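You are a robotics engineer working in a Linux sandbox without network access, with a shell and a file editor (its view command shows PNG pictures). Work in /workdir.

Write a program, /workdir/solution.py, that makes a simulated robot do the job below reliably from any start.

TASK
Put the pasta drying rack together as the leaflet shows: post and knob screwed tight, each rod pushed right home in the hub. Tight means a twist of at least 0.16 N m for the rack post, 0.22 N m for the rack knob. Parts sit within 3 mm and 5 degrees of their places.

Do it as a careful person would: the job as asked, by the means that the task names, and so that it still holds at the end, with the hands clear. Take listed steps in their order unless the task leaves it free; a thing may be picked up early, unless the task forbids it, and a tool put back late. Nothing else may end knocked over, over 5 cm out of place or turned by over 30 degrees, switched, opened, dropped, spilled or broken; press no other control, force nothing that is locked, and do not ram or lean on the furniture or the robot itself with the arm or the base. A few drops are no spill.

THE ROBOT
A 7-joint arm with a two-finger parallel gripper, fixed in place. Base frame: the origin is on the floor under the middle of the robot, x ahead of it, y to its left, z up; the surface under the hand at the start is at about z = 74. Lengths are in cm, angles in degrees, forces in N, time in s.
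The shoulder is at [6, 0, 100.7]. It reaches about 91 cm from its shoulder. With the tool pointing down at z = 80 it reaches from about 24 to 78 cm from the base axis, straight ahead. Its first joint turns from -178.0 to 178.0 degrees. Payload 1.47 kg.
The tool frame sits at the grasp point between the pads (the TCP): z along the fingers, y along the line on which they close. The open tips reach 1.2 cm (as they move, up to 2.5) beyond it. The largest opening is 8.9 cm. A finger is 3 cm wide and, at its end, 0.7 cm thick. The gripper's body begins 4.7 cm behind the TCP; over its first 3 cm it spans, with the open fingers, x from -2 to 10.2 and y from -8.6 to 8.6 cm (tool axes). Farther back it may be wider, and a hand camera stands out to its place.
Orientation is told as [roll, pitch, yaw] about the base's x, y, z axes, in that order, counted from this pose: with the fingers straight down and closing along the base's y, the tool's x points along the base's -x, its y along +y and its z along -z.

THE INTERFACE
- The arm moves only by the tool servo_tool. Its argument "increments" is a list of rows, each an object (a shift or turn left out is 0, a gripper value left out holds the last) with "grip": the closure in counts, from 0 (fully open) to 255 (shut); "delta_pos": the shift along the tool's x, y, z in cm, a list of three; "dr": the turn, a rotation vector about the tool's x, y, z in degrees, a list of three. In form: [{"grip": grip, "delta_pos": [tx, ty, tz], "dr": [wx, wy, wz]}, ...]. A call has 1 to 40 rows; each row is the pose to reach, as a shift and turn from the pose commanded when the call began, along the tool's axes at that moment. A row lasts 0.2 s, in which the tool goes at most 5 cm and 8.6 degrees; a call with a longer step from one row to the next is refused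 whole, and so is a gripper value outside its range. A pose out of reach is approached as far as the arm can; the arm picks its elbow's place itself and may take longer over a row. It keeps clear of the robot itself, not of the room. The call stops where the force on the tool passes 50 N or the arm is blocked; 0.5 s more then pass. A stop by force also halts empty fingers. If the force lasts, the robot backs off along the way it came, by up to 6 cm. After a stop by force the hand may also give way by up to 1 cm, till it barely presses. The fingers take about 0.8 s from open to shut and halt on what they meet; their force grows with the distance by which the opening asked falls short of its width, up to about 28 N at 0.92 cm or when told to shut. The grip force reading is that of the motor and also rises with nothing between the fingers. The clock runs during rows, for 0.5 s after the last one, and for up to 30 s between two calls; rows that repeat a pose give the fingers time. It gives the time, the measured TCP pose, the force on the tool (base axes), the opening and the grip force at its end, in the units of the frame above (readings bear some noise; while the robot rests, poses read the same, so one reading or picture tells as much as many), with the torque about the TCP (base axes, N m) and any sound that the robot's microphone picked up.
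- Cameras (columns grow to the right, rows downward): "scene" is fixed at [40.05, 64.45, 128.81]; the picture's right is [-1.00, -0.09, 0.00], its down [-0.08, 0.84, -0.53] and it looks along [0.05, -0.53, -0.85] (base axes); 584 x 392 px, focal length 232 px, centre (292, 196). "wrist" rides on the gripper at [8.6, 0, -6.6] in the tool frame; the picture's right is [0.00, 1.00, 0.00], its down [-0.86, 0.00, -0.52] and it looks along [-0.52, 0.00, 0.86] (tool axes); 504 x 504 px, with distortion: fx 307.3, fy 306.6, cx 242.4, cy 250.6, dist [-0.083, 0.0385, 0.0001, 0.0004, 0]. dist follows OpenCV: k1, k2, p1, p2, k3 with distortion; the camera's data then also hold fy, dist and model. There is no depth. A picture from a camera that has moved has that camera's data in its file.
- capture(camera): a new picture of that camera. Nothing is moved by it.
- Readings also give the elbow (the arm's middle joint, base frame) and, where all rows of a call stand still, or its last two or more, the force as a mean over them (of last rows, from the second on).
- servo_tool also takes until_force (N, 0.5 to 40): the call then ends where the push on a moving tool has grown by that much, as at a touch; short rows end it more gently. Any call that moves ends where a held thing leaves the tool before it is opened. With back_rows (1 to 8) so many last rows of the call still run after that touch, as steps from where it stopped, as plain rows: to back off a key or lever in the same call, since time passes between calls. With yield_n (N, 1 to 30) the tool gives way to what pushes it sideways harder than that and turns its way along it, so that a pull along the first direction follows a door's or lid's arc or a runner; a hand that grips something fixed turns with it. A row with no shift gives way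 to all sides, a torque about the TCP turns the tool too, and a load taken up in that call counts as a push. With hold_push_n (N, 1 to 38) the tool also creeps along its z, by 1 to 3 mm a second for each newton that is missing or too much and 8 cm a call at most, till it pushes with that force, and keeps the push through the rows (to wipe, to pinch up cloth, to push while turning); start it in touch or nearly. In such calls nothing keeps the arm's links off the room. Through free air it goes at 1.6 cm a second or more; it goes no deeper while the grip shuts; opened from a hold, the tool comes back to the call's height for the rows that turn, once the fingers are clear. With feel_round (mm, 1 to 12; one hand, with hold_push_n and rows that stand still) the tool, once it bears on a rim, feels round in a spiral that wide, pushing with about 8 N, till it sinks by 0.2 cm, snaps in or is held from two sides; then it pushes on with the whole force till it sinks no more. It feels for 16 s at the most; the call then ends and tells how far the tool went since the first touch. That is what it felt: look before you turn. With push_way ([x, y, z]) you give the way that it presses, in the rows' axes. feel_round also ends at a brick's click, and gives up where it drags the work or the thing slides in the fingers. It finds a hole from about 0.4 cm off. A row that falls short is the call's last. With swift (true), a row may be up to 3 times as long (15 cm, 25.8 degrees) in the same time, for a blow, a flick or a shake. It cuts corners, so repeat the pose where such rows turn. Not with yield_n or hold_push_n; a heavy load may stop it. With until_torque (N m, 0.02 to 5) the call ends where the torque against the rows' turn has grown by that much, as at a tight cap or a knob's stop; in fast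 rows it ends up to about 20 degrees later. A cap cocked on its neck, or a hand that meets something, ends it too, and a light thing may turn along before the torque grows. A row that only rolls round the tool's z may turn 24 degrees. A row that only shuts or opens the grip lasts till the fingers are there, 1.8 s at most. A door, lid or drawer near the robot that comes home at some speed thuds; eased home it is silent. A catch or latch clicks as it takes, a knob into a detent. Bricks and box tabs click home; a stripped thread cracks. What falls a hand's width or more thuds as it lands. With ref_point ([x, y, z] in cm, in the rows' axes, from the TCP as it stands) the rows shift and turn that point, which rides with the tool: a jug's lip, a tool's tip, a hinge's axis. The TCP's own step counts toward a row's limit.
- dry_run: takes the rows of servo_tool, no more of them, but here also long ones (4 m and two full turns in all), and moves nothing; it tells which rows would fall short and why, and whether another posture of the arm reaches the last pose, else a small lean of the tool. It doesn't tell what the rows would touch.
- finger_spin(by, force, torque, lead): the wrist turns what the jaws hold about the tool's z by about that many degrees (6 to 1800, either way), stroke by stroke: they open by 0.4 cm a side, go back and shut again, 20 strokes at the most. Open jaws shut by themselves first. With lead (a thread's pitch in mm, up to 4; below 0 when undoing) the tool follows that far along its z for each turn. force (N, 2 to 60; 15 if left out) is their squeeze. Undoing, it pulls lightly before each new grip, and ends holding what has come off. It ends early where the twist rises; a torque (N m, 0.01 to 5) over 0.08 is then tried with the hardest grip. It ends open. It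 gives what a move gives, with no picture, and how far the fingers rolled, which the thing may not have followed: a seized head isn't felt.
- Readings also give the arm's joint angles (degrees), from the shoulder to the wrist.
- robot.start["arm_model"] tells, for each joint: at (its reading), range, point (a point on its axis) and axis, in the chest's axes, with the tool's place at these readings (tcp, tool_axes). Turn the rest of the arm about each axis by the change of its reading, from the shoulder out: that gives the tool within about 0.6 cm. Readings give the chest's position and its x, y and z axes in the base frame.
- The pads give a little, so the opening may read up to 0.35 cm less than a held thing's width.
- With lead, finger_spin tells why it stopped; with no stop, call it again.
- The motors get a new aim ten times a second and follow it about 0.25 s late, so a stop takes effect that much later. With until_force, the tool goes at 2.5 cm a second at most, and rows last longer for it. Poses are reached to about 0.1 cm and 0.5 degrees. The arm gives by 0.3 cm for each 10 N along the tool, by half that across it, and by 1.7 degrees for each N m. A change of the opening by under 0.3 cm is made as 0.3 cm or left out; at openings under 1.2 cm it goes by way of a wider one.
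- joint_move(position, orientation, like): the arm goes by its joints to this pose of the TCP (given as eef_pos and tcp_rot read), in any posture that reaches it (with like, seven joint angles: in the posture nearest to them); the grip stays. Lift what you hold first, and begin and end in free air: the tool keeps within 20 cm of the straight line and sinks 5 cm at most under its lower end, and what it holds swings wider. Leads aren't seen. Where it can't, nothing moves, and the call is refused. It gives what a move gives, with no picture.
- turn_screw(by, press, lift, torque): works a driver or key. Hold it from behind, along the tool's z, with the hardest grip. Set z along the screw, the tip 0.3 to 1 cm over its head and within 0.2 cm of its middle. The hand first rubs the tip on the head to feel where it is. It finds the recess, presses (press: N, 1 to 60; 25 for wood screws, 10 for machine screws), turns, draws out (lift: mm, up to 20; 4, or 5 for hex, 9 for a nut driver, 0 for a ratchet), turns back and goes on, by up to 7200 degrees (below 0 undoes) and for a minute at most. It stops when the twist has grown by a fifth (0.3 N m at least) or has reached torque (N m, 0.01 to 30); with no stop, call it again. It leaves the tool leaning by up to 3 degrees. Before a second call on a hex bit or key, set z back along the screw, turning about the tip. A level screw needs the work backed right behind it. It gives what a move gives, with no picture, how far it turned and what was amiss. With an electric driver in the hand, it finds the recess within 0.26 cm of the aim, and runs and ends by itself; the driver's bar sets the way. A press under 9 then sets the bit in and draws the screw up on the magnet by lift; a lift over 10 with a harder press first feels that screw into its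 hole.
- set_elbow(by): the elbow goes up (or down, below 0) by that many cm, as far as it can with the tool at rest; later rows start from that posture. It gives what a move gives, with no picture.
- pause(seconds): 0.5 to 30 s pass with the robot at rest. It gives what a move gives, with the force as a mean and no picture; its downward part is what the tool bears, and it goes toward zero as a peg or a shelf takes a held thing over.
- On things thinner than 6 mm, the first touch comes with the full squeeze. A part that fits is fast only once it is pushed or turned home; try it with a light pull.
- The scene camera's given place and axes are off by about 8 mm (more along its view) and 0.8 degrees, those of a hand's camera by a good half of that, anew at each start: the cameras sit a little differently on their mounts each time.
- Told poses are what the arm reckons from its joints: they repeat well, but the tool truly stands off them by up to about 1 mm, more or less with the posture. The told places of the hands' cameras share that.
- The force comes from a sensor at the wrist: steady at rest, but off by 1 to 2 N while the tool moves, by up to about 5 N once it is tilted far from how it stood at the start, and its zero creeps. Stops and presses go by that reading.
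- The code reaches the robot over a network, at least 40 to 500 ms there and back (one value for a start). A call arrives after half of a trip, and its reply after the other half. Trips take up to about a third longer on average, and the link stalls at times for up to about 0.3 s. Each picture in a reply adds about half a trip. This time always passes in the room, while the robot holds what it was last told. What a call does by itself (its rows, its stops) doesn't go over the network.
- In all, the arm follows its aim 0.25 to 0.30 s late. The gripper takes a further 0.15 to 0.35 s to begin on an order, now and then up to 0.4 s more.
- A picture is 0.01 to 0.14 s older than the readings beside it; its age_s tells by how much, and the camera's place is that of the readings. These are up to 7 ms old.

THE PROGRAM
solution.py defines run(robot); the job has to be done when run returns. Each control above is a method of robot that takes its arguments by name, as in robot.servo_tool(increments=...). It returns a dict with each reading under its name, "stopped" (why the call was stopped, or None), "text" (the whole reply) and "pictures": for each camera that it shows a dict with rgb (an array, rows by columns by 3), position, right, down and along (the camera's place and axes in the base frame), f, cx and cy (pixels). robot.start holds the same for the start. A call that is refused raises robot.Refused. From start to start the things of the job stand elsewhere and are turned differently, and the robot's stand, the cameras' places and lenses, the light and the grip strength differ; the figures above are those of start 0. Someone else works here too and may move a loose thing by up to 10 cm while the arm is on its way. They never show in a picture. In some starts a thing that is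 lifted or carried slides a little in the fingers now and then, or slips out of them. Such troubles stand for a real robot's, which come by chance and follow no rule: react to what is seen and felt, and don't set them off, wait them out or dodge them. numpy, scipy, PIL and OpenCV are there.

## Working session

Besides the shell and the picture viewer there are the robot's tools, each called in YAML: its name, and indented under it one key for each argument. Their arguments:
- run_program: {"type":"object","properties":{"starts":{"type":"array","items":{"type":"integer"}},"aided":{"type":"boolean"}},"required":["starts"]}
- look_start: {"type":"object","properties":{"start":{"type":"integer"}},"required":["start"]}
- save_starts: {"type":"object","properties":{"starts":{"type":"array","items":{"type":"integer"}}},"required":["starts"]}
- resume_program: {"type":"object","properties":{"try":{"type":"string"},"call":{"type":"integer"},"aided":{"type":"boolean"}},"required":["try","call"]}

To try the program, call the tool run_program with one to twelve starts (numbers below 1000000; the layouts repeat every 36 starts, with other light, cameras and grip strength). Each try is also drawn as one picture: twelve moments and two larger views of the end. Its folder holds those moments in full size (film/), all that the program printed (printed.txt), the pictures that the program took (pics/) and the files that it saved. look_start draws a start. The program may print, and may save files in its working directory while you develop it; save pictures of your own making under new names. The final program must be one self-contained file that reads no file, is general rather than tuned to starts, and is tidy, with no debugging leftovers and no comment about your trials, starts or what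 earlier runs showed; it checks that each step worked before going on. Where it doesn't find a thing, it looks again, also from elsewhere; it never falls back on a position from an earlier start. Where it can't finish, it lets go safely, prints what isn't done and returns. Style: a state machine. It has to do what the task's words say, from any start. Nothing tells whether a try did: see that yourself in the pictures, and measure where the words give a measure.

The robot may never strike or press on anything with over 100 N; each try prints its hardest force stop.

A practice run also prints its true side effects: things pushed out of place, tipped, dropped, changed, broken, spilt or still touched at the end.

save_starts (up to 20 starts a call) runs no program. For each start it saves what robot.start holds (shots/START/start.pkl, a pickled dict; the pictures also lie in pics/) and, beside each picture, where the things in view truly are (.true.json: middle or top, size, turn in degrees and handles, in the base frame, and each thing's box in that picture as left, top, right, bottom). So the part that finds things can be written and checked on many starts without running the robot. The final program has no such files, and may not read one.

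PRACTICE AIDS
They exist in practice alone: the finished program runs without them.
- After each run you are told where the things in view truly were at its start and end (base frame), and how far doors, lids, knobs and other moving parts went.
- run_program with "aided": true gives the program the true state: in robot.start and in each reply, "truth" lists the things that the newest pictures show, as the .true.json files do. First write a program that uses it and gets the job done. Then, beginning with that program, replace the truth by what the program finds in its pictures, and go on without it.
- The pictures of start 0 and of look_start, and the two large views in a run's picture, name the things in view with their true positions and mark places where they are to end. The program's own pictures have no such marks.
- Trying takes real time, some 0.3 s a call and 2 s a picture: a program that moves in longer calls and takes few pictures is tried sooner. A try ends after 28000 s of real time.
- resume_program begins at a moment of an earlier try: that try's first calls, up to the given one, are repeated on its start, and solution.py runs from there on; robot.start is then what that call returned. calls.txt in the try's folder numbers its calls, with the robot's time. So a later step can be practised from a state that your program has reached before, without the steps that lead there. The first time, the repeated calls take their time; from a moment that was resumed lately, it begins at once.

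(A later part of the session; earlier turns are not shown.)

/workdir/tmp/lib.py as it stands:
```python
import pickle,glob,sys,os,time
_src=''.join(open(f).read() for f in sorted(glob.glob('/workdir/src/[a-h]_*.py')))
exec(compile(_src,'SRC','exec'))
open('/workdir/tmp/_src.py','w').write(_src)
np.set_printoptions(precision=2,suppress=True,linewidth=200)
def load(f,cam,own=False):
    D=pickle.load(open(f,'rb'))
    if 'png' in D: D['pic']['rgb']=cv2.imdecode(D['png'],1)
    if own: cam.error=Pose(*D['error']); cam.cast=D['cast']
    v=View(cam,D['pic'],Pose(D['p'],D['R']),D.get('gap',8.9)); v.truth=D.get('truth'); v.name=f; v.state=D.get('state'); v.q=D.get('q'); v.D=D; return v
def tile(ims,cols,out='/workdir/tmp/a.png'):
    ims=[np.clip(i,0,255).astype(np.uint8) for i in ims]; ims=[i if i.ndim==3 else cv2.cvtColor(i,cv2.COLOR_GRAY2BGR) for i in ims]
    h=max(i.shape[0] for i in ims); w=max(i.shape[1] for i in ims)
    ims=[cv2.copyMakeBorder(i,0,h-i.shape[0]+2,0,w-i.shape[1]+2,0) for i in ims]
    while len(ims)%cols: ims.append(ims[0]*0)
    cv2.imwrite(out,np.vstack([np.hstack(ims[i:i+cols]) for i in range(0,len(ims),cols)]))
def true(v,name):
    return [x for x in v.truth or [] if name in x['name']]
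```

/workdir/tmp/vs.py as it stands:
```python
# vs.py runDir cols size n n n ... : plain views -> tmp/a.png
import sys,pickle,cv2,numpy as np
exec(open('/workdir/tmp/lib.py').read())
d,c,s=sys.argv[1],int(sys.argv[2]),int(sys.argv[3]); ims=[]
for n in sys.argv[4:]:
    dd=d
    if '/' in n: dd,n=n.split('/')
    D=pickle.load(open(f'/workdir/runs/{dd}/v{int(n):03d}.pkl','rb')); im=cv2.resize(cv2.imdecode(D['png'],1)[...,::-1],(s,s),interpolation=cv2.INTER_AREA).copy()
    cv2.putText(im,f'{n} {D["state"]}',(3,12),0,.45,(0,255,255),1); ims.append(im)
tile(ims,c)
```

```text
start 25: the program ran to its end; ended at 910 s after 386 calls; force stops 0; side effects: none; picture: runs/024_start25/film.png
truly, at the start (base frame, cm): marble foot middle [51.4, 10.1, 76.5], turned -120.0 degrees; rack hub middle [56.5, -19.5, 77.1], turned -140.0 degrees; drying rod middle [53.6, 56.8, 76.6], turned 91.0 degrees; drying rod middle [53.6, 52.8, 76.6], turned 91.0 degrees; drying rod middle [53.7, 48.8, 76.6], turned 91.0 degrees; drying rod middle [53.8, 44.8, 76.6], turned 91.0 degrees; drying rod middle [53.8, 40.8, 76.6], turned 91.0 degrees; drying rod middle [53.9, 36.8, 76.6], turned 91.0 degrees; rack post middle [73.0, -10.9, 75.8], turned 73.0 degrees; rack knob middle [43.9, -6.3, 75.8], turned 156.0 degrees; rod board middle [53.7, 46.9, 75.3], turned -89.0 degrees
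truly, at the end (base frame, cm): marble foot middle [51.4, 10.1, 76.5], turned -120.0 degrees; rack hub middle [51.3, 10.1, 97.8], turned -109.0 degrees; drying rod middle [54.6, 19.5, 96.6], turned 170.0 degrees; drying rod middle [44.8, 17.6, 96.6], turned -130.0 degrees; drying rod middle [61.1, 12.1, 96.6], turned 110.0 degrees; drying rod middle [41.6, 8.1, 96.6], turned -76.0 degrees; drying rod middle [57.9, 2.7, 96.6], turned 50.0 degrees; drying rod middle [48.2, 0.7, 96.6], turned -10.0 degrees; rack post middle [51.4, 10.1, 89.4], turned 83.0 degrees; rack knob middle [51.4, 10.1, 101.8], turned 62.0 degrees
                                                                                                                                                                                                                                                                                                                                                                                                                                                                                                                                                                                                                                                                                                                                                                                                                                                                                                                                                                                                                                                                                                                                                                                                                                                                                                                                                                                                                                                                                                                                                                                                                                                                                                                                                                                                                                          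                                                                                                                                                                                                                                                                                                                                                                                                                                                                                                                                                                                                                                                                                                              
END setbacks 1 stack 3 rods 6 t=909 cpu=36

start 26: the program ran to its end; ended at 715 s after 317 calls; force stops 0; side effects: none; picture: runs/024_start26/film.png
truly, at the start (base frame, cm): marble foot middle [54.5, 20.3, 76.5], turned 25.0 degrees; rack hub middle [59.0, -17.7, 77.1], turned 154.0 degrees; drying rod middle [49.7, 60.3, 76.6], turned 97.0 degrees; drying rod middle [50.2, 56.3, 76.6], turned 97.0 degrees; drying rod middle [50.7, 52.3, 76.6], turned 97.0 degrees; drying rod middle [51.2, 48.4, 76.6], turned 97.0 degrees; drying rod middle [51.7, 44.4, 76.6], turned 97.0 degrees; drying rod middle [52.1, 40.4, 76.6], turned 97.0 degrees; rack post middle [66.4, -6.1, 76.4], turned 27.0 degrees; rack knob middle [47.1, -7.2, 76.7], turned -173.0 degrees
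truly, at the end (base frame, cm): marble foot middle [54.5, 20.3, 76.5], turned 25.0 degrees; rack hub middle [54.5, 20.3, 97.8], turned -159.0 degrees; drying rod middle [56.2, 30.1, 96.6], turned 179.0 degrees; drying rod middle [46.8, 26.6, 96.6], turned -121.0 degrees; drying rod middle [63.7, 23.9, 96.6], turned 120.0 degrees; drying rod middle [45.3, 16.7, 96.6], turned -66.0 degrees; drying rod middle [62.2, 14.0, 96.6], turned 60.0 degrees; drying rod middle [52.9, 10.5, 96.6], turned -1.0 degrees; rack post middle [54.5, 20.3, 89.4], turned 103.0 degrees; rack knob middle [54.5, 20.3, 101.8], turned -132.0 degrees
                                                                                                                                                                                                                                                                                                                                                                                                                                                                                                                                                                                                                                                                                                                                                                                                                                                                                                                                                                                                                                                                                                                                                                                                                                                                                                                                                                                                                                                                                                                                                                                                                                                                                                                                                                                                                                       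                                                                                                                                                                                                                                                                                                                                                                                                                                                                                                                                                                                                                                                                                                                 
END setbacks 0 stack 3 rods 6 t=715 cpu=26

start 27: the program ran to its end; ended at 771 s after 314 calls; force stops 0; side effects: none; picture: runs/024_start27/film.png
truly, at the start (base frame, cm): marble foot middle [51.1, 10.4, 76.5], turned 28.0 degrees; rack hub middle [49.4, -18.9, 77.0], turned 39.0 degrees; drying rod middle [41.3, 46.8, 76.6], turned 89.0 degrees; drying rod middle [41.2, 42.8, 76.6], turned 89.0 degrees; drying rod middle [41.1, 38.8, 76.6], turned 89.0 degrees; drying rod middle [41.0, 34.8, 76.6], turned 89.0 degrees; drying rod middle [40.9, 30.8, 76.6], turned 89.0 degrees; drying rod middle [40.8, 26.8, 76.6], turned 89.0 degrees; rack post middle [61.6, -14.7, 76.0], turned 48.0 degrees; rack knob middle [35.0, -24.9, 76.7], turned -119.0 degrees; hub board middle [47.4, -26.1, 75.9], turned -85.0 degrees
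truly, at the end (base frame, cm): marble foot middle [51.1, 10.4, 76.5], turned 28.0 degrees; rack hub middle [51.2, 10.4, 97.8], turned 135.0 degrees; drying rod middle [44.1, 17.3, 96.6], turned -125.0 degrees; drying rod middle [53.6, 20.0, 96.6], turned 174.0 degrees; drying rod middle [41.6, 7.9, 96.6], turned 96.0 degrees; drying rod middle [60.7, 13.1, 96.6], turned 115.0 degrees; drying rod middle [48.7, 0.8, 96.6], turned -6.0 degrees; drying rod middle [58.3, 3.5, 96.6], turned 55.0 degrees; rack post middle [51.1, 10.4, 89.4], turned 76.0 degrees; rack knob middle [51.1, 10.4, 101.8], turned -67.0 degrees
                                                                                                                                                                                                                                                                                                                                                                                                                                                                                                                                                                                                                                                                                                                                                                                                                                                                                                                                                                                                                                                                                                                                                                                                                                                                                                                                                                                                                                                                                                                                                                                                                                                                                                                                                                                                                                              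                                                                                                                                                                                                                                                                                                                                                                                                                                                                                                                                                                                                                                                                                                          
END setbacks 0 stack 3 rods 6 t=770 cpu=26

start 28: the program ran to its end; ended at 871 s after 367 calls; force stops 0; side effects: none; picture: runs/024_start28/film.png
truly, at the start (base frame, cm): marble foot middle [60.7, 19.6, 76.5], turned 38.0 degrees; rack hub middle [51.2, -13.2, 77.1], turned -7.0 degrees; drying rod middle [52.6, 58.8, 76.6], turned 113.0 degrees; drying rod middle [54.2, 55.1, 76.6], turned 113.0 degrees; drying rod middle [55.7, 51.4, 76.6], turned 113.0 degrees; drying rod middle [57.3, 47.8, 76.6], turned 113.0 degrees; drying rod middle [58.8, 44.1, 76.6], turned 113.0 degrees; drying rod middle [60.4, 40.4, 76.6], turned 113.0 degrees; rack post middle [64.7, -7.6, 76.3], turned 41.0 degrees; rack knob middle [46.2, -22.8, 76.7], turned 110.0 degrees
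truly, at the end (base frame, cm): marble foot middle [60.7, 19.6, 76.5], turned 38.0 degrees; rack hub middle [60.7, 19.6, 97.8], turned 23.0 degrees; drying rod middle [61.8, 29.5, 96.6], turned -178.0 degrees; drying rod middle [52.8, 25.6, 96.6], turned -118.0 degrees; drying rod middle [69.9, 23.4, 96.6], turned 121.0 degrees; drying rod middle [51.6, 15.8, 96.6], turned 104.0 degrees; drying rod middle [68.7, 13.7, 96.6], turned 62.0 degrees; drying rod middle [59.5, 9.8, 96.6], turned 1.0 degrees; rack post middle [60.7, 19.6, 89.4], turned -57.0 degrees; rack knob middle [60.7, 19.6, 101.8], turned 140.0 degrees
                                                                                                                                                                                                                                                                                                                                                                                                                                                                                                                                                                                                                                                                                                                                                                                                                                                                                                                                                                                                                                                                                                                                                                                                                                                                                                                                                                                                                                                                                                                                                                                                                                                                                                                                                                                                                                           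                                                                                                                                                                                                                                                                                                                                                                                                                                                                                                                                                                                                                                                                                                             
END setbacks 2 stack 3 rods 6 t=870 cpu=46

start 29: the program ran to its end; ended at 796 s after 368 calls; force stops 0; side effects: none; picture: runs/024_start29/film.png
truly, at the start (base frame, cm): marble foot middle [49.5, 3.9, 76.5], turned -33.0 degrees; rack hub middle [39.4, -21.6, 77.0], turned -4.0 degrees; drying rod middle [33.7, 42.0, 76.6], turned 117.0 degrees; drying rod middle [35.5, 38.5, 76.6], turned 117.0 degrees; drying rod middle [37.3, 34.9, 76.6], turned 117.0 degrees; drying rod middle [39.1, 31.3, 76.6], turned 117.0 degrees; drying rod middle [40.9, 27.8, 76.6], turned 117.0 degrees; drying rod middle [42.7, 24.2, 76.6], turned 117.0 degrees; rack post middle [56.9, -22.4, 75.5], turned -73.0 degrees; rack knob middle [35.8, -37.8, 75.8], turned 110.0 degrees; pasta rack leaflet middle [73.2, -6.9, 87.3], turned -90.0 degrees; hub board middle [39.2, -28.9, 75.9], turned -90.0 degrees
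truly, at the end (base frame, cm): marble foot middle [49.5, 3.9, 76.5], turned -33.0 degrees; rack hub middle [49.5, 3.9, 97.8], turned 142.0 degrees; drying rod middle [50.7, 13.8, 96.6], turned -179.0 degrees; drying rod middle [41.6, 10.0, 96.6], turned -118.0 degrees; drying rod middle [58.7, 7.7, 96.6], turned 121.0 degrees; drying rod middle [40.3, 0.2, 96.6], turned 103.0 degrees; drying rod middle [57.4, -2.1, 96.6], turned 61.0 degrees; drying rod middle [48.2, -5.9, 96.6], turned 1.0 degrees; rack post middle [49.5, 3.9, 89.4], turned -59.0 degrees; rack knob middle [49.5, 3.9, 101.8], turned 172.0 degrees
                                                                                                                                                                                                                                                                                                                                                                                                                                                                                                                                                                                                                                                                                                                                                                                                                                                                                                                                                                                                                                                                                                                                                                                                                                                                                                                                                                                                                                                                                                                                                                                                                                                                                                                                                                                                                                              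                                                                                                                                                                                                                                                                                                                                                                                                                                                                                                                                                                                                                                                                                                          
END setbacks 2 stack 3 rods 6 t=796 cpu=40

start 32: the program ran to its end; ended at 742 s after 334 calls; force stops 0; side effects: none; picture: runs/024_start32/film.png
truly, at the start (base frame, cm): marble foot middle [58.6, 8.8, 76.5], turned 35.0 degrees; rack hub middle [58.5, -17.2, 76.9], turned -64.0 degrees; drying rod middle [59.4, 48.5, 76.6], turned 109.0 degrees; drying rod middle [60.7, 44.7, 76.6], turned 109.0 degrees; drying rod middle [62.0, 40.9, 76.6], turned 109.0 degrees; drying rod middle [63.4, 37.1, 76.6], turned 109.0 degrees; drying rod middle [64.7, 33.4, 76.6], turned 109.0 degrees; drying rod middle [66.0, 29.6, 76.6], turned 109.0 degrees; rack post middle [67.7, -14.7, 76.1], turned 135.0 degrees; rack knob middle [45.8, -27.2, 76.7], turned -110.0 degrees; hub board middle [57.3, -24.7, 75.9], turned -95.0 degrees
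truly, at the end (base frame, cm): marble foot middle [58.6, 8.8, 76.5], turned 35.0 degrees; rack hub middle [58.6, 8.8, 97.8], turned -136.0 degrees; drying rod middle [56.3, 18.5, 96.7], turned -157.0 degrees; drying rod middle [65.8, 15.6, 96.6], turned 141.0 degrees; drying rod middle [49.1, 11.5, 96.7], turned -101.0 degrees; drying rod middle [68.1, 6.0, 96.6], turned 81.0 degrees; drying rod middle [60.9, -0.8, 96.6], turned 21.0 degrees; drying rod middle [51.4, 2.0, 96.6], turned -39.0 degrees; rack post middle [58.6, 8.8, 89.4], turned 117.0 degrees; rack knob middle [58.6, 8.8, 101.8], turned -72.0 degrees
                                                                                                                                                                                                                                                                                                                                                                                                                                                                                                                                                                                                                                                                                                                                                                                                                                                                                                                                                                                                                                                                                                                                                                                                                                                                                                                                                                                                                                                                                                                                                                                                                                                                                                                                                                                                                                             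                                                                                                                                                                                                                                                                                                                                                                                                                                                                                                                                                                                                                                                                                                           
END setbacks 1 stack 3 rods 6 t=742 cpu=25
```

```bash
cd /workdir; python3 tmp/sm.py 024
```

```text
024_start3 ['END setbacks 2 stack 3 rods 6 t=1068 cpu=56'] DONE
  [DRAW_F23] DRAW_FOOT_NEAR call 23 t=38 cpu=10
  [PICK133] load moved [-0.07  0.02  0.04] 3.3 deg
  [MOUNT208] pushed rod short 2.41 x18
  [MOUNT287] the rod doesn't go into its seat
  [MOUNT404] pushed rod short 2.73
  [MOUNT461] the rod isn't seen clearly in the fingers
024_start15 ['END setbacks 0 stack 3 rods 6 t=684 cpu=26'] DONE
  [MOUNT115] load moved [-0.11  0.    0.09] 5.2 deg
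024_start17 ['END setbacks 0 stack 3 rods 6 t=827 cpu=21'] DONE
  [MOUNT177] REFUSED joint_move [-13.  23.  -0.  41.   0. 116.  81.] it found no way there; nothing moved
024_start19 ['END setbacks 7 stack 3 rods 6 t=1306 cpu=102'] DONE
  [LOCATE24] plan aside grip [2.17 0.   9.5 ] lean 90 open 4.6 cost 0.7 0.5 1.1 [ -23   
  [PUT_AS41] posture [ 24.   2.  -0. 130.   0.  48. -57.] -> [-15.5, 50.5, 2.3, 64.9, 1.4, 57.6, -98.0]
  [PUT_AS41] the post has left the fingers
  [MOUNT84] REFUSED joint_move [-41.  21.   0. 109.  54.  92.  43.] it found no way there; nothing moved
  [MOUNT84] the rack isn't where it was
  [RECOVE88] REFUSED joint_move [ -24.   67.    3.   40.   25.   72. -116.] it found no way there; nothing moved
  [MOUNT120] REFUSED joint_move [-42.  10.  -0. 123.  64.  82.  46.] it found no way there; nothing moved
  [MOUNT120] the rack isn't where it was
  [RECOVE126] REFUSED joint_move [ -27.   58.    5.   47.   26.   71. -119.] it found no way there; nothing moved
  [MOUNT158] the rack isn't where it was
  [RECOVE163] REFUSED joint_move [ -27.   62.    3.   49.   26.   70. -121.] it found no way there; nothing moved
  [MOUNT196] the rack isn't where it was
  [MOUNT233] the rack isn't where it was
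  [RECOVE241] the post has left the fingers
  [MOUNT272] REFUSED joint_move [ 11.  15.  -0. 107. -47.  90. -49.] it found no way there; nothing moved
024_start22 ['END setbacks 3 stack 3 rods 6 t=854 cpu=45'] DONE
  [MOUNT34] REFUSED joint_move [ 36.  40.   0.  70. -43. 105. -52.] it found no way there; nothing moved
  [PICK103] the fingers met something on their way to the knob
  [PICK131] the fingers met something on their way to the knob
  [PICK160] the fingers met something on their way to the knob
024_start24 ['END setbacks 0 stack 3 rods 6 t=741 cpu=28'] DONE
  [MOUNT120] load moved [-0.1  -0.    0.08] 3.8 deg
024_start25 ['END setbacks 1 stack 3 rods 6 t=909 cpu=36'] DONE
  [LOCATE95] plan aside grip [1.64 0.   0.96] lean 115 open 5.0 cost 1.2 1.8 0.2 [ -66  
  [MOUNT139] pushed knob short 0.60 x5
  [MOUNT329] the rod isn't seen on the rack
024_start26 ['END setbacks 0 stack 3 rods 6 t=715 cpu=26'] DONE
024_start27 ['END setbacks 0 stack 3 rods 6 t=770 cpu=26'] DONE
024_start28 ['END setbacks 2 stack 3 rods 6 t=870 cpu=46'] DONE
  [TIGHTE43] the post isn't screwed tight
  [TIGHTE83] the post isn't screwed tight
024_start29 ['END setbacks 2 stack 3 rods 6 t=796 cpu=40'] DONE
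  [PICK80] the hub isn't seen between the fingers
  [PICK108] the hub isn't seen between the fingers
024_start32 ['END setbacks 1 stack 3 rods 6 t=742 cpu=25'] DONE
  [MOUNT34] load moved [ 0.23  0.04 -0.29] 4.0 deg
  [MOUNT181] the rod isn't seen on the rack
```

```bash
cd /workdir && f=runs/024_start19/printed.txt; grep -n "fit foot\|^[A-Z_]*:\|^MOUNT\|^CALIB\|camera\|plan \|identify post\|#" $f | head -75 | cut -c1-165
```

```text
9:    fit foot v6 s0.72 [53.79 -2.67 76.5 ] tilt 0.0 az 176.8 err [-0.51  0.23  0.  ] tilt 0
10:CALIBRATE call 13 t=18 cpu=3
18:    fit foot v6 s0.56 [54.29 -2.72 76.5 ] tilt 0.0 az -108.4 err [-0.01  0.18  0.  ] tilt 0
19:    fit foot v6 s0.56 [54.29 -2.72 76.5 ] tilt 0.0 az -91.6 err [-0.01  0.18  0.  ] tilt 0
20:    fit foot v6 s0.98 [54.29 -2.73 76.5 ] tilt 0.0 az -48.2 err [-0.01  0.17 -0.  ] tilt 0
22:    identify post v6 s0.80 [ 75.54 -29.56  75.33] tilt 90.1 az -96.0 err [ 0.04  0.14 -0.17] tilt 90
30:    camera [ 0.19  0.11 -0.43] [ 0.71 -0.14 -0.26]
38:    identify post v12 s0.86 [ 75.47 -29.68  75.3 ] tilt 90.5 az -95.9 err [-0.03  0.02 -0.2 ] tilt 90
39:    plan aside grip [2.17 0.   9.5 ] lean 90 open 4.6 cost 0.7 0.5 1.1 [ -23   56    0   56    4   59 -108] [ 24   8   0 133   0  39 -57]
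49:    #42 [74.9, -16.26, 84.02] F [1.4, 2.0, -1.5] gap 0.0 ['stopped: the held thing left the tool 
51:PUT_ASIDE: the post has left the fingers
61:    fit foot v21 s0.98 [ 51.81 -10.73  76.5 ] tilt 0.0 az -80.1 err [-0.09  0.17 -0.  ] tilt 0
62:CALIBRATE call 58 t=107 cpu=18
70:    fit foot v21 s0.94 [ 51.82 -10.81  76.5 ] tilt 0.0 az -87.6 err [-0.08  0.09 -0.  ] tilt 0
71:    fit foot v21 s0.94 [ 51.82 -10.81  76.5 ] tilt 0.0 az -88.7 err [-0.08  0.09 -0.  ] tilt 0
72:    fit foot v21 s0.98 [ 51.81 -10.73  76.5 ] tilt 0.0 az -80.1 err [-0.09  0.17 -0.  ] tilt 0
74:    identify post v21 s0.81 [ 76.54 -22.87  75.39] tilt 89.8 az -96.8 err [ 0.04  0.13 -0.11] tilt 90
82:    camera [ 0.19  0.11 -0.43] [ 0.71 -0.14 -0.26]
89:    identify post v27 s0.77 [ 76.46 -22.97  75.39] tilt 90.6 az -96.6 err [-0.04  0.03 -0.11] tilt 90
90:    plan mount grip [1.96 0.   7.42] lean 65 open 4.6 cost 2.0 1.5 0.4 [ -26   66    2   40   27   75 -118] [-41  26   0 110  55  88  39]
97:MOUNT call 84 t=162 cpu=26
101:    fit foot v31 s0.76 [ 51.85 -10.17  76.5 ] tilt 0.0 az -93.2 err [-0.05  0.73 -0.  ] tilt 0
102:MOUNT: the rack isn't where it was
114:    fit foot v37 s0.97 [ 51.86 -10.76  76.5 ] tilt 0.0 az -86.9 err [-0.04  0.14  0.  ] tilt 0
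116:    identify post v37 s0.72 [ 76.38 -23.08  75.62] tilt 92.5 az -95.8 err [-0.02  0.12  0.12] tilt 90
128:    identify post v39 s0.86 [ 76.46 -23.16  75.5 ] tilt 90.5 az -96.9 err [0.06 0.04 0.  ] tilt 90
129:    plan mount grip [1.96 0.   8.92] lean 65 open 4.6 cost 1.7 2.1 0.4 [ -28   58    2   55   30   65 -126] [-41  15   0 124  65  78  41]
136:MOUNT call 120 t=259 cpu=43
140:    fit foot v43 s0.82 [ 51.93 -10.45  76.5 ] tilt 0.0 az -85.8 err [ 0.03  0.45 -0.  ] tilt 0
143:    fit foot v44 s0.58 [ 52.02 -10.02  76.5 ] tilt 0.0 az -93.2 err [ 0.12  0.88 -0.  ] tilt 0
144:MOUNT: the rack isn't where it was
149:    #131 [76.27, -20.52, 77.37] F [0.1, 0.0, 0.6] gap 3.0 ["stopped in row 28: touch 
157:    fit foot v50 s0.98 [ 51.83 -10.77  76.5 ] tilt 0.0 az -99.9 err [-0.07  0.13 -0.  ] tilt 0
159:    identify post v50 s0.82 [ 74.35 -22.82  75.39] tilt 89.9 az -96.4 err [ 0.05  0.18 -0.11] tilt 90
170:    identify post v52 s0.82 [ 74.34 -22.99  75.45] tilt 90.5 az -96.5 err [ 0.04  0.01 -0.05] tilt 90
171:    plan mount grip [ 1.96  0.   10.42] lean 65 open 4.6 cost 1.3 2.8 0.5 [ -29   62    2   47   27   74 -122] [-40   4   0 137  77  68  43]
178:MOUNT call 158 t=350 cpu=53
181:    fit foot v56 s0.94 [ 52.04 -10.44  76.5 ] tilt 0.0 az -84.4 err [ 0.14  0.46 -0.  ] tilt 0
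184:    fit foot v57 s0.63 [ 52.05 -10.34  76.5 ] tilt 0.0 az -92.2 err [ 0.15  0.56 -0.  ] tilt 0
185:MOUNT: the rack isn't where it was
190:    #167 [74.31, -21.71, 77.5] F [-0.4, -0.1, 1.1] gap 2.95 ["stopped in row 27: touch 
199:    fit foot v63 s0.98 [ 51.84 -10.77  76.5 ] tilt 0.0 az -88.2 err [-0.06  0.13  0.  ] tilt 0
201:    identify post v63 s0.78 [ 73.94 -22.67  75.34] tilt 89.8 az -96.5 err [ 0.04  0.23 -0.16] tilt 90
213:    identify post v65 s0.82 [ 73.94 -22.78  75.51] tilt 90.3 az -96.4 err [0.04 0.12 0.01] tilt 90
214:    plan mount grip [1.96 0.   8.92] lean 65 open 4.6 cost 1.5 1.4 0.6 [ -28   57    2   55   27   70 -123] [-38  34  -1  94  46 100  38]
221:MOUNT call 196 t=440 cpu=64
225:    fit foot v69 s0.79 [ 51.87 -10.19  76.5 ] tilt 0.0 az -85.8 err [-0.03  0.71 -0.  ] tilt 0
226:MOUNT: the rack isn't where it was
231:    #204 [74.04, -20.05, 77.54] F [-0.6, 0.3, 1.4] gap 3.0 ["stopped in row 27: touch 
240:    fit foot v75 s0.97 [ 51.82 -10.73  76.5 ] tilt 0.0 az -72.6 err [-0.08  0.17  0.  ] tilt 0
242:    identify post v75 s0.79 [ 74.07 -22.71  75.49] tilt 90.1 az -96.6 err [-0.03  0.19 -0.01] tilt 90
254:    identify post v77 s0.82 [ 74.09 -22.88  75.43] tilt 90.5 az -96.6 err [-0.01  0.02 -0.07] tilt 90
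255:    plan mount grip [1.96 0.   8.92] lean 65 open 4.6 cost 1.8 1.3 0.6 [ -28   58    2   54   27   71 -122] [ 11  36   1  90 -45 103 -38]
262:MOUNT call 233 t=530 cpu=76
268:    fit foot v81 s0.74 [ 51.56 -11.15  76.5 ] tilt 0.0 az -92.0 err [-0.34 -0.25 -0.  ] tilt 0
271:    fit foot v82 s0.62 [ 51.46 -11.16  76.5 ] tilt 0.0 az -87.9 err [-0.44 -0.26 -0.  ] tilt 0
272:MOUNT: the rack isn't where it was
275:    #242 [56.47, -4.17, 100.76] F [-0.1, 2.5, 3.4] gap 0.0 ['stopped: the held thing left the tool 
276:RECOVER: the post has left the fingers
285:    fit foot v88 s0.95 [ 51.83 -10.72  76.5 ] tilt 0.0 az -91.8 err [-0.07  0.18  0.  ] tilt 0
287:    identify post v88 s0.74 [61.83  1.5  77.25] tilt 104.2 az 57.3 err [-0.17  0.1  -0.05] tilt 104
299:    identify post v90 s0.81 [61.89  1.37 77.12] tilt 104.1 az 57.2 err [-0.11 -0.03 -0.18] tilt 104
300:    plan mount grip [ 1.32  0.   10.43] lean 55 open 4.6 cost 0.6 1.3 0.6 [ 34  69 -36  46  -5 102 133] [ 11  19   0 110 -48  85 -45]
309:MOUNT call 272 t=608 cpu=87
312:    fit foot v94 s0.87 [ 51.76 -11.05  76.5 ] tilt 0.0 az -87.5 err [-0.14 -0.15 -0.  ] tilt 0
315:    fit foot v95 s0.88 [ 51.85 -10.94  76.5 ] tilt 0.0 az -81.8 err [-0.05 -0.04  0.  ] tilt 0
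318:    #279 [52.19, -9.54, 88.58] F [0.3, 0.4, 1.5] gap 2.95 ["stopped in row 17: touch 
325:    fit foot v97 s0.99 [ 51.75 -10.78  76.5 ] tilt 0.0 az -89.1 err [-0.15  0.12 -0.  ] tilt 0
341:    plan mount grip [0.   0.   5.25] lean -0 open 5.4 cost 0.7 0.0 0.0 [-30  36   0  83   0  61   0] [-13  -1   0  98   0  84   2]
349:MOUNT call 320 t=765 cpu=89
352:    fit foot v104 s1.00 [ 51.76 -10.74  76.5 ] tilt 0.0 az -89.0 err [-0.14  0.16 -0.  ] tilt 0
357:    fit foot v105 s1.00 [ 51.74 -10.8   76.5 ] tilt 0.0 az -89.4 err [-0.16  0.1  -0.  ] tilt 0
362:    #328 [51.81, -10.82, 102.48] F [-3.2, 0.4, 2.0] gap 3.96 ["stopped in row 9: touch 
363:    #329 [51.79, -10.83, 102.39] F [-3.8, 0.2, 1.7] gap 3.96 ["stopped in row 7: touch 
364:    #330 [51.77, -10.82, 100.86] F [-4.2, 0.4, 1.6] gap 3.96 ["stopped in row 20: touch 
```

```bash
cd /workdir && for d in runs/02[024]_start*; do grep -A12 "^CALIBRATE call" $d/printed.txt | grep "fit foot" | sed -n 2p | awk '{printf "%s ", $4}'; done; echo; echo "--- 22"; f=runs/024_start22/printed.txt; awk '/^LOCATE call 9/{c++} c>=1' $f | grep "knob\|plan\|#" | head -22| cut -c1-170; echo "--- 28";  awk '/^TIGHTEN call 43/{c++} c>=1' runs/024_start28/printed.txt | grep "spin\|post\|#" | head -36| cut -c1-170
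```

```text
s0.97 s0.99 s0.97 s1.00 s0.96 s0.97 s0.99 s1.00 s0.98 s0.96 s0.98 s0.98 s0.99 s0.98 s1.00 s0.96 s0.99 s0.99 s0.99 s0.97 s0.99 s0.98 s0.99 s0.56 s0.98 s0.98 s0.96 s0.97 s0.96 s0.99 s0.98 s0.99 s0.96 
--- 22
    identify knob v31 s0.96 [42.64 -4.28 75.71] tilt 95.0 az -72.1 err [0.04 0.12 0.01] tilt 95
    plan mount grip [1.18 0.   3.37] lean 25 open 5.0 cost 0.8 1.6 0.2 [ -65   57   35   91   13   95 -141] [ 27  24   0  69 -22  99 -64]
    track knob v32 s0.97 [42.62 -4.19 75.71] tilt 95.0 az -72.5 err [0.02 0.21 0.01] tilt 95
    #109 [43.45, -7.02, 77.24] F [-0.4, -1.3, -0.3] gap 5.0 ["stopped in row 20: touch 
PICK: the fingers met something on their way to the knob
    identify knob v38 s0.98 [42.63 -4.24 75.6 ] tilt 90.2 az -72.5 err [ 0.03  0.16 -0.1 ] tilt 95
    identify knob v41 s0.97 [42.63 -4.26 75.7 ] tilt 94.8 az -72.0 err [ 0.03  0.14 -0.  ] tilt 95
    plan mount grip [1.18 0.   3.37] lean 25 open 5.0 cost 0.8 1.6 0.2 [ -65   57   35   91   13   95 -141] [ 27  24   0  69 -22  99 -64]
    track knob v42 s1.00 [42.6  -4.19 75.7 ] tilt 94.9 az -72.5 err [-0.    0.21 -0.  ] tilt 95
    #137 [43.44, -6.88, 77.18] F [-0.4, -1.2, -0.5] gap 5.0 ["stopped in row 21: touch 
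PICK: the fingers met something on their way to the knob
    identify knob v48 s0.95 [42.62 -4.23 75.59] tilt 92.0 az -72.3 err [ 0.02  0.17 -0.11] tilt 95
    identify knob v51 s0.94 [42.64 -4.28 75.68] tilt 94.4 az -72.0 err [ 0.04  0.12 -0.02] tilt 95
    plan mount grip [1.18 0.   3.37] lean 25 open 5.0 cost 0.8 2.4 0.5 [ -63   58   35   89   12   97 -136] [ 27  24   0  69 -22  99 -64]
    track knob v52 s0.97 [42.59 -4.16 75.69] tilt 94.4 az -72.4 err [-0.01  0.24 -0.01] tilt 95
    #165 [43.65, -7.01, 77.28] F [-1.3, 0.0, 1.2] gap 5.03 ["stopped in row 19: touch 
PICK: the fingers met something on their way to the knob
    identify knob v58 s0.94 [42.64 -4.26 75.7 ] tilt 93.1 az -71.9 err [ 0.04  0.14 -0.  ] tilt 95
    identify knob v61 s0.91 [42.66 -4.29 75.7 ] tilt 94.2 az -71.9 err [0.06 0.11 0.  ] tilt 95
    plan mount grip [1.95 0.   3.01] lean 55 open 5.0 cost 1.7 1.7 0.6 [ -59   27   36  115   11   74 -135] [  7 -14   1 132  68  32  92]
    track knob v62 s0.70 [42.63 -4.31 75.71] tilt 94.0 az -72.6 err [0.03 0.09 0.01] tilt 95
    fit knob v63 s0.98 [42.62 -4.26 75.7 ] tilt 93.9 az -72.5 err [ 0.02  0.14 -0.  ] tilt 95
--- 28
    fit post v19 s0.51 [60.46 19.54 89.37] tilt 0.0 az -99.8 err [-0.24 -0.06 -0.53] tilt 0
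    track post v19 s0.83 [60.64 19.6  89.82] tilt 0.1 az -118.2 err [-0.06  0.   -0.08] tilt 0
    spin 0.28 None 180.0 2 gap 4.49 [60.68, 19.55, 97.24] [ 28  22 -10  88   4  71  92] []
    spin 0.28 None 180.0 2 gap 4.49 [60.7, 19.55, 97.19] [26 22 -8 88  3 71 93] []
    spin 0.28 None 180.0 2 gap 4.49 [60.67, 19.57, 97.12] [26 22 -7 88  3 70 93] []
    spin 0.28 None 180.0 2 gap 4.49 [60.7, 19.6, 97.02] [25 22 -7 88  2 70 93] []
    spin 0.28 None 180.0 2 gap 4.49 [60.68, 19.59, 96.99] [25 22 -6 88  2 70 94] []
    spin 0.28 None 180.0 2 gap 4.49 [60.68, 19.55, 96.95] [24 22 -6 88  2 70 93] []
    spin 0.28 None 180.0 2 gap 4.49 [60.68, 19.56, 96.86] [24 22 -5 88  2 70 94] []
    spin 0.28 the twist at the wrist rose to the torque asked for 132.0 3 gap 4.49 [60.71, 19.55, 96.78] [17 22  3 88 -1 70 34] []
    track post v20 s0.73 [60.69 19.62 89.92] tilt 0.0 az -109.7 err [-0.01  0.02  0.52] tilt 0
TIGHTEN: the post isn't screwed tight
    track post v26 s0.95 [60.68 19.61 89.3 ] tilt 0.0 az -71.6 err [-0.02  0.01 -0.1 ] tilt 0
    fit post v27 s0.62 [60.65 19.6  89.37] tilt 0.0 az -74.6 err [-0.05 -0.   -0.03] tilt 0
    track post v27 s0.70 [60.71 19.62 90.27] tilt 0.0 az -107.1 err [0.01 0.02 0.87] tilt 0
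    spin 0.28 the twist at the wrist rose to the torque asked for 1.0 2 gap 4.49 [60.67, 19.62, 97.75] [  8  22  15  88  -6  71 -78] []
    track post v28 s0.63 [60.65 19.61 90.55] tilt 0.0 az -135.3 err [-0.05  0.01  1.15] tilt 0
TIGHTEN: the post isn't screwed tight
    track post v34 s0.92 [60.67 19.58 89.36] tilt 0.1 az 56.2 err [-0.03 -0.02 -0.04] tilt 0
    fit post v35 s0.78 [60.63 19.64 89.37] tilt 0.0 az -130.1 err [-0.07  0.04 -0.03] tilt 0
    track post v35 s0.79 [60.64 19.64 89.35] tilt 0.0 az -176.2 err [-0.06  0.04 -0.05] tilt 0
    spin 0.28 the twist at the wrist rose to the torque asked for 1.0 2 gap 4.49 [60.72, 19.62, 96.74] [ 12  22  10  89  -4  70 -48] []
    track post v36 s0.86 [60.66 19.63 89.4 ] tilt 0.0 az 139.2 err [-0.04  0.03  0.  ] tilt 0
    fit post v42 s0.98 [60.63 19.61 89.37] tilt 0.0 az -96.1 err [-0.07  0.01 -0.03] tilt 0
    fit post v43 s0.95 [60.61 19.65 89.37] tilt 0.0 az -81.7 err [-0.09  0.05 -0.03] tilt 0
    #140 [60.71, 19.6, 100.87] F [-1.1, -1.3, -0.5] gap 3.96 ["stopped in row 27: touch 
    fit post v51 s0.91 [60.67 19.6  89.37] tilt 0.0 az 48.2 err [-0.03  0.   -0.03] tilt 0
    fit post v52 s0.97 [60.62 19.58 89.37] tilt 0.0 az -79.0 err [-0.08 -0.02 -0.03] tilt 0
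    #165 [60.64, 19.58, 104.53] F [-0.6, -0.9, -0.4] gap 3.36 ["stopped in row 12: touch 
    fit post v54 s0.91 [60.66 19.64 89.37] tilt 0.0 az -67.9 err [-0.04  0.04 -0.03] tilt 0
    spin 0.3 None 180.0 2 gap 4.87 [60.67, 19.56, 104.58] [26 21 -8 77  3 82 93] []
    spin 0.3 None 180.0 2 gap 4.87 [60.64, 19.65, 104.49] [25 21 -7 77  2 82 94] []
    spin 0.3 None 180.0 2 gap 4.87 [60.68, 19.5, 104.45] [24 21 -6 77  2 82 94] []
    spin 0.3 None 180.0 2 gap 4.87 [60.66, 19.62, 104.39] [24 21 -6 77  2 82 94] []
    spin 0.3 None 180.0 2 gap 4.87 [60.68, 19.5, 104.29] [24 21 -5 77  2 82 93] []
    spin 0.3 None 180.0 2 gap 4.87 [60.75, 19.69, 104.26] [23 21 -5 77  2 82 94] []
```

```bash
cd /workdir && python3 tmp/vs.py 024_start22 3 400 32 52 024_start29/28 024_start29/29 024_start32/57 024_start25/89; grep -A8 "^PICK call 80" runs/024_start29/printed.txt | cut -c1-150; grep -B7 "isn't seen on the rack" runs/024_start{32,25}/printed.txt | cut -c1-170 | cut -d- -f2-; grep -B2 -A9 "^PICK call 103" runs/024_start22/printed.txt | cut -c1-200
```

```text
PICK call 80 t=202 cpu=12
      jm [-29 -10   2 147 -15  38  73] [ 39. -20.  87.]
    track hub v23 s0.82 [ 39.36 -21.62  76.93] tilt 11.1 az 91.5 err [-0.04 -0.02 -0.07] tilt 11 yaw -4
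    fit hub v24 s0.49 [ 39.4  -21.61  76.94] tilt 11.2 az 91.5 err [-0.   -0.01 -0.06] tilt 11 yaw -4
PICK: the hub isn't seen between the fingers
RECOVER call 85 t=213 cpu=12
SURVEY call 87 t=217 cpu=12
      jm [ 54  -6   4  85 -25 106  99] [ 36.  28. 121.]
      jm [ 58 -23   3 110 -23 100 104] [ 30.  22. 116.]
    fit post v49 s0.00 [58.65  8.89 89.37] tilt 0.0 az 0.0 err [ 0.05  0.09 -0.03] tilt 0
    fit hub v49 s0.00 [58.65  8.89 97.78] tilt 0.0 az 0.0 err [ 0.05  0.09 -0.02] tilt 0 yaw -136
    fit rod v49 s0.99 [49.06 -0.26 96.83] tilt 89.9 az -136.8 err [0.06 0.04 0.03] tilt 90 yaw -46
      load moved [0.   0.   0.02] 0.1 deg
    #189 [51.51, 2.19, 98.18] F [0.0, -1.7, -0.8] gap 0.96 ["stopped in row 38: touch 
    pushed rod short -0.03
    track rod v50 s0.54 [51.58  1.92 96.87] tilt 89.9 az -139.5 err [ 0.18 -0.08  0.27] tilt 92 yaw -39
runs/024_start32/printed.txt:MOUNT: the rod isn't seen on the rack
-
    fit hub v93 s0.00 [51.39 10.14 97.78] tilt 0.0 az 0.0 err [ 0.09  0.04 -0.02] tilt 0 yaw -109
    fit rod v93 s0.74 [42.6  20.09 96.83] tilt 90.2 az 131.7 err [-0.    0.09 -0.07] tilt 90 yaw -137
    track rod v93 s0.74 [42.6  20.09 96.83] tilt 90.1 az 131.7 err [ 0.    0.09 -0.07] tilt 90 yaw -137
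      load moved [ 0.  0. -0.] 0.0 deg
    #336 [44.8, 17.61, 98.27] F [0.2, 0.1, 0.0] gap 0.95 ["stopped in row 37: touch 
    pushed rod short 0.02
    track rod v94 s0.53 [44.65 17.48 96.87] tilt 89.9 az 129.1 err [-0.15 -0.12  0.27] tilt 92 yaw -130
runs/024_start25/printed.txt:MOUNT: the rod isn't seen on the rack
    identify knob v31 s0.96 [42.64 -4.28 75.71] tilt 95.0 az -72.1 err [0.04 0.12 0.01] tilt 95
    plan mount grip [1.18 0.   3.37] lean 25 open 5.0 cost 0.8 1.6 0.2 [ -65   57   35   91   13   95 -141] [ 27  24   0  69 -22  99 -64]
PICK call 103 t=253 cpu=15
      jm [-30  29  20 104  -4  84 -94] [46. -8. 83.]
      jm [ -65   50   35   93   17   99 -140] [ 45. -12.  84.]
      jm [ -64   57   35   91   13   95 -141] [ 45. -12.  79.]
    track knob v32 s0.97 [42.62 -4.19 75.71] tilt 95.0 az -72.5 err [0.02 0.21 0.01] tilt 95
    #109 [43.45, -7.02, 77.24] F [-0.4, -1.3, -0.3] gap 5.0 ["stopped in row 20: touch 
PICK: the fingers met something on their way to the knob
RECOVER call 109 t=264 cpu=15
SURVEY call 111 t=267 cpu=15
      jm [   7  -23   -1  109   24  101 -105] [ 36.  13. 116.]
```

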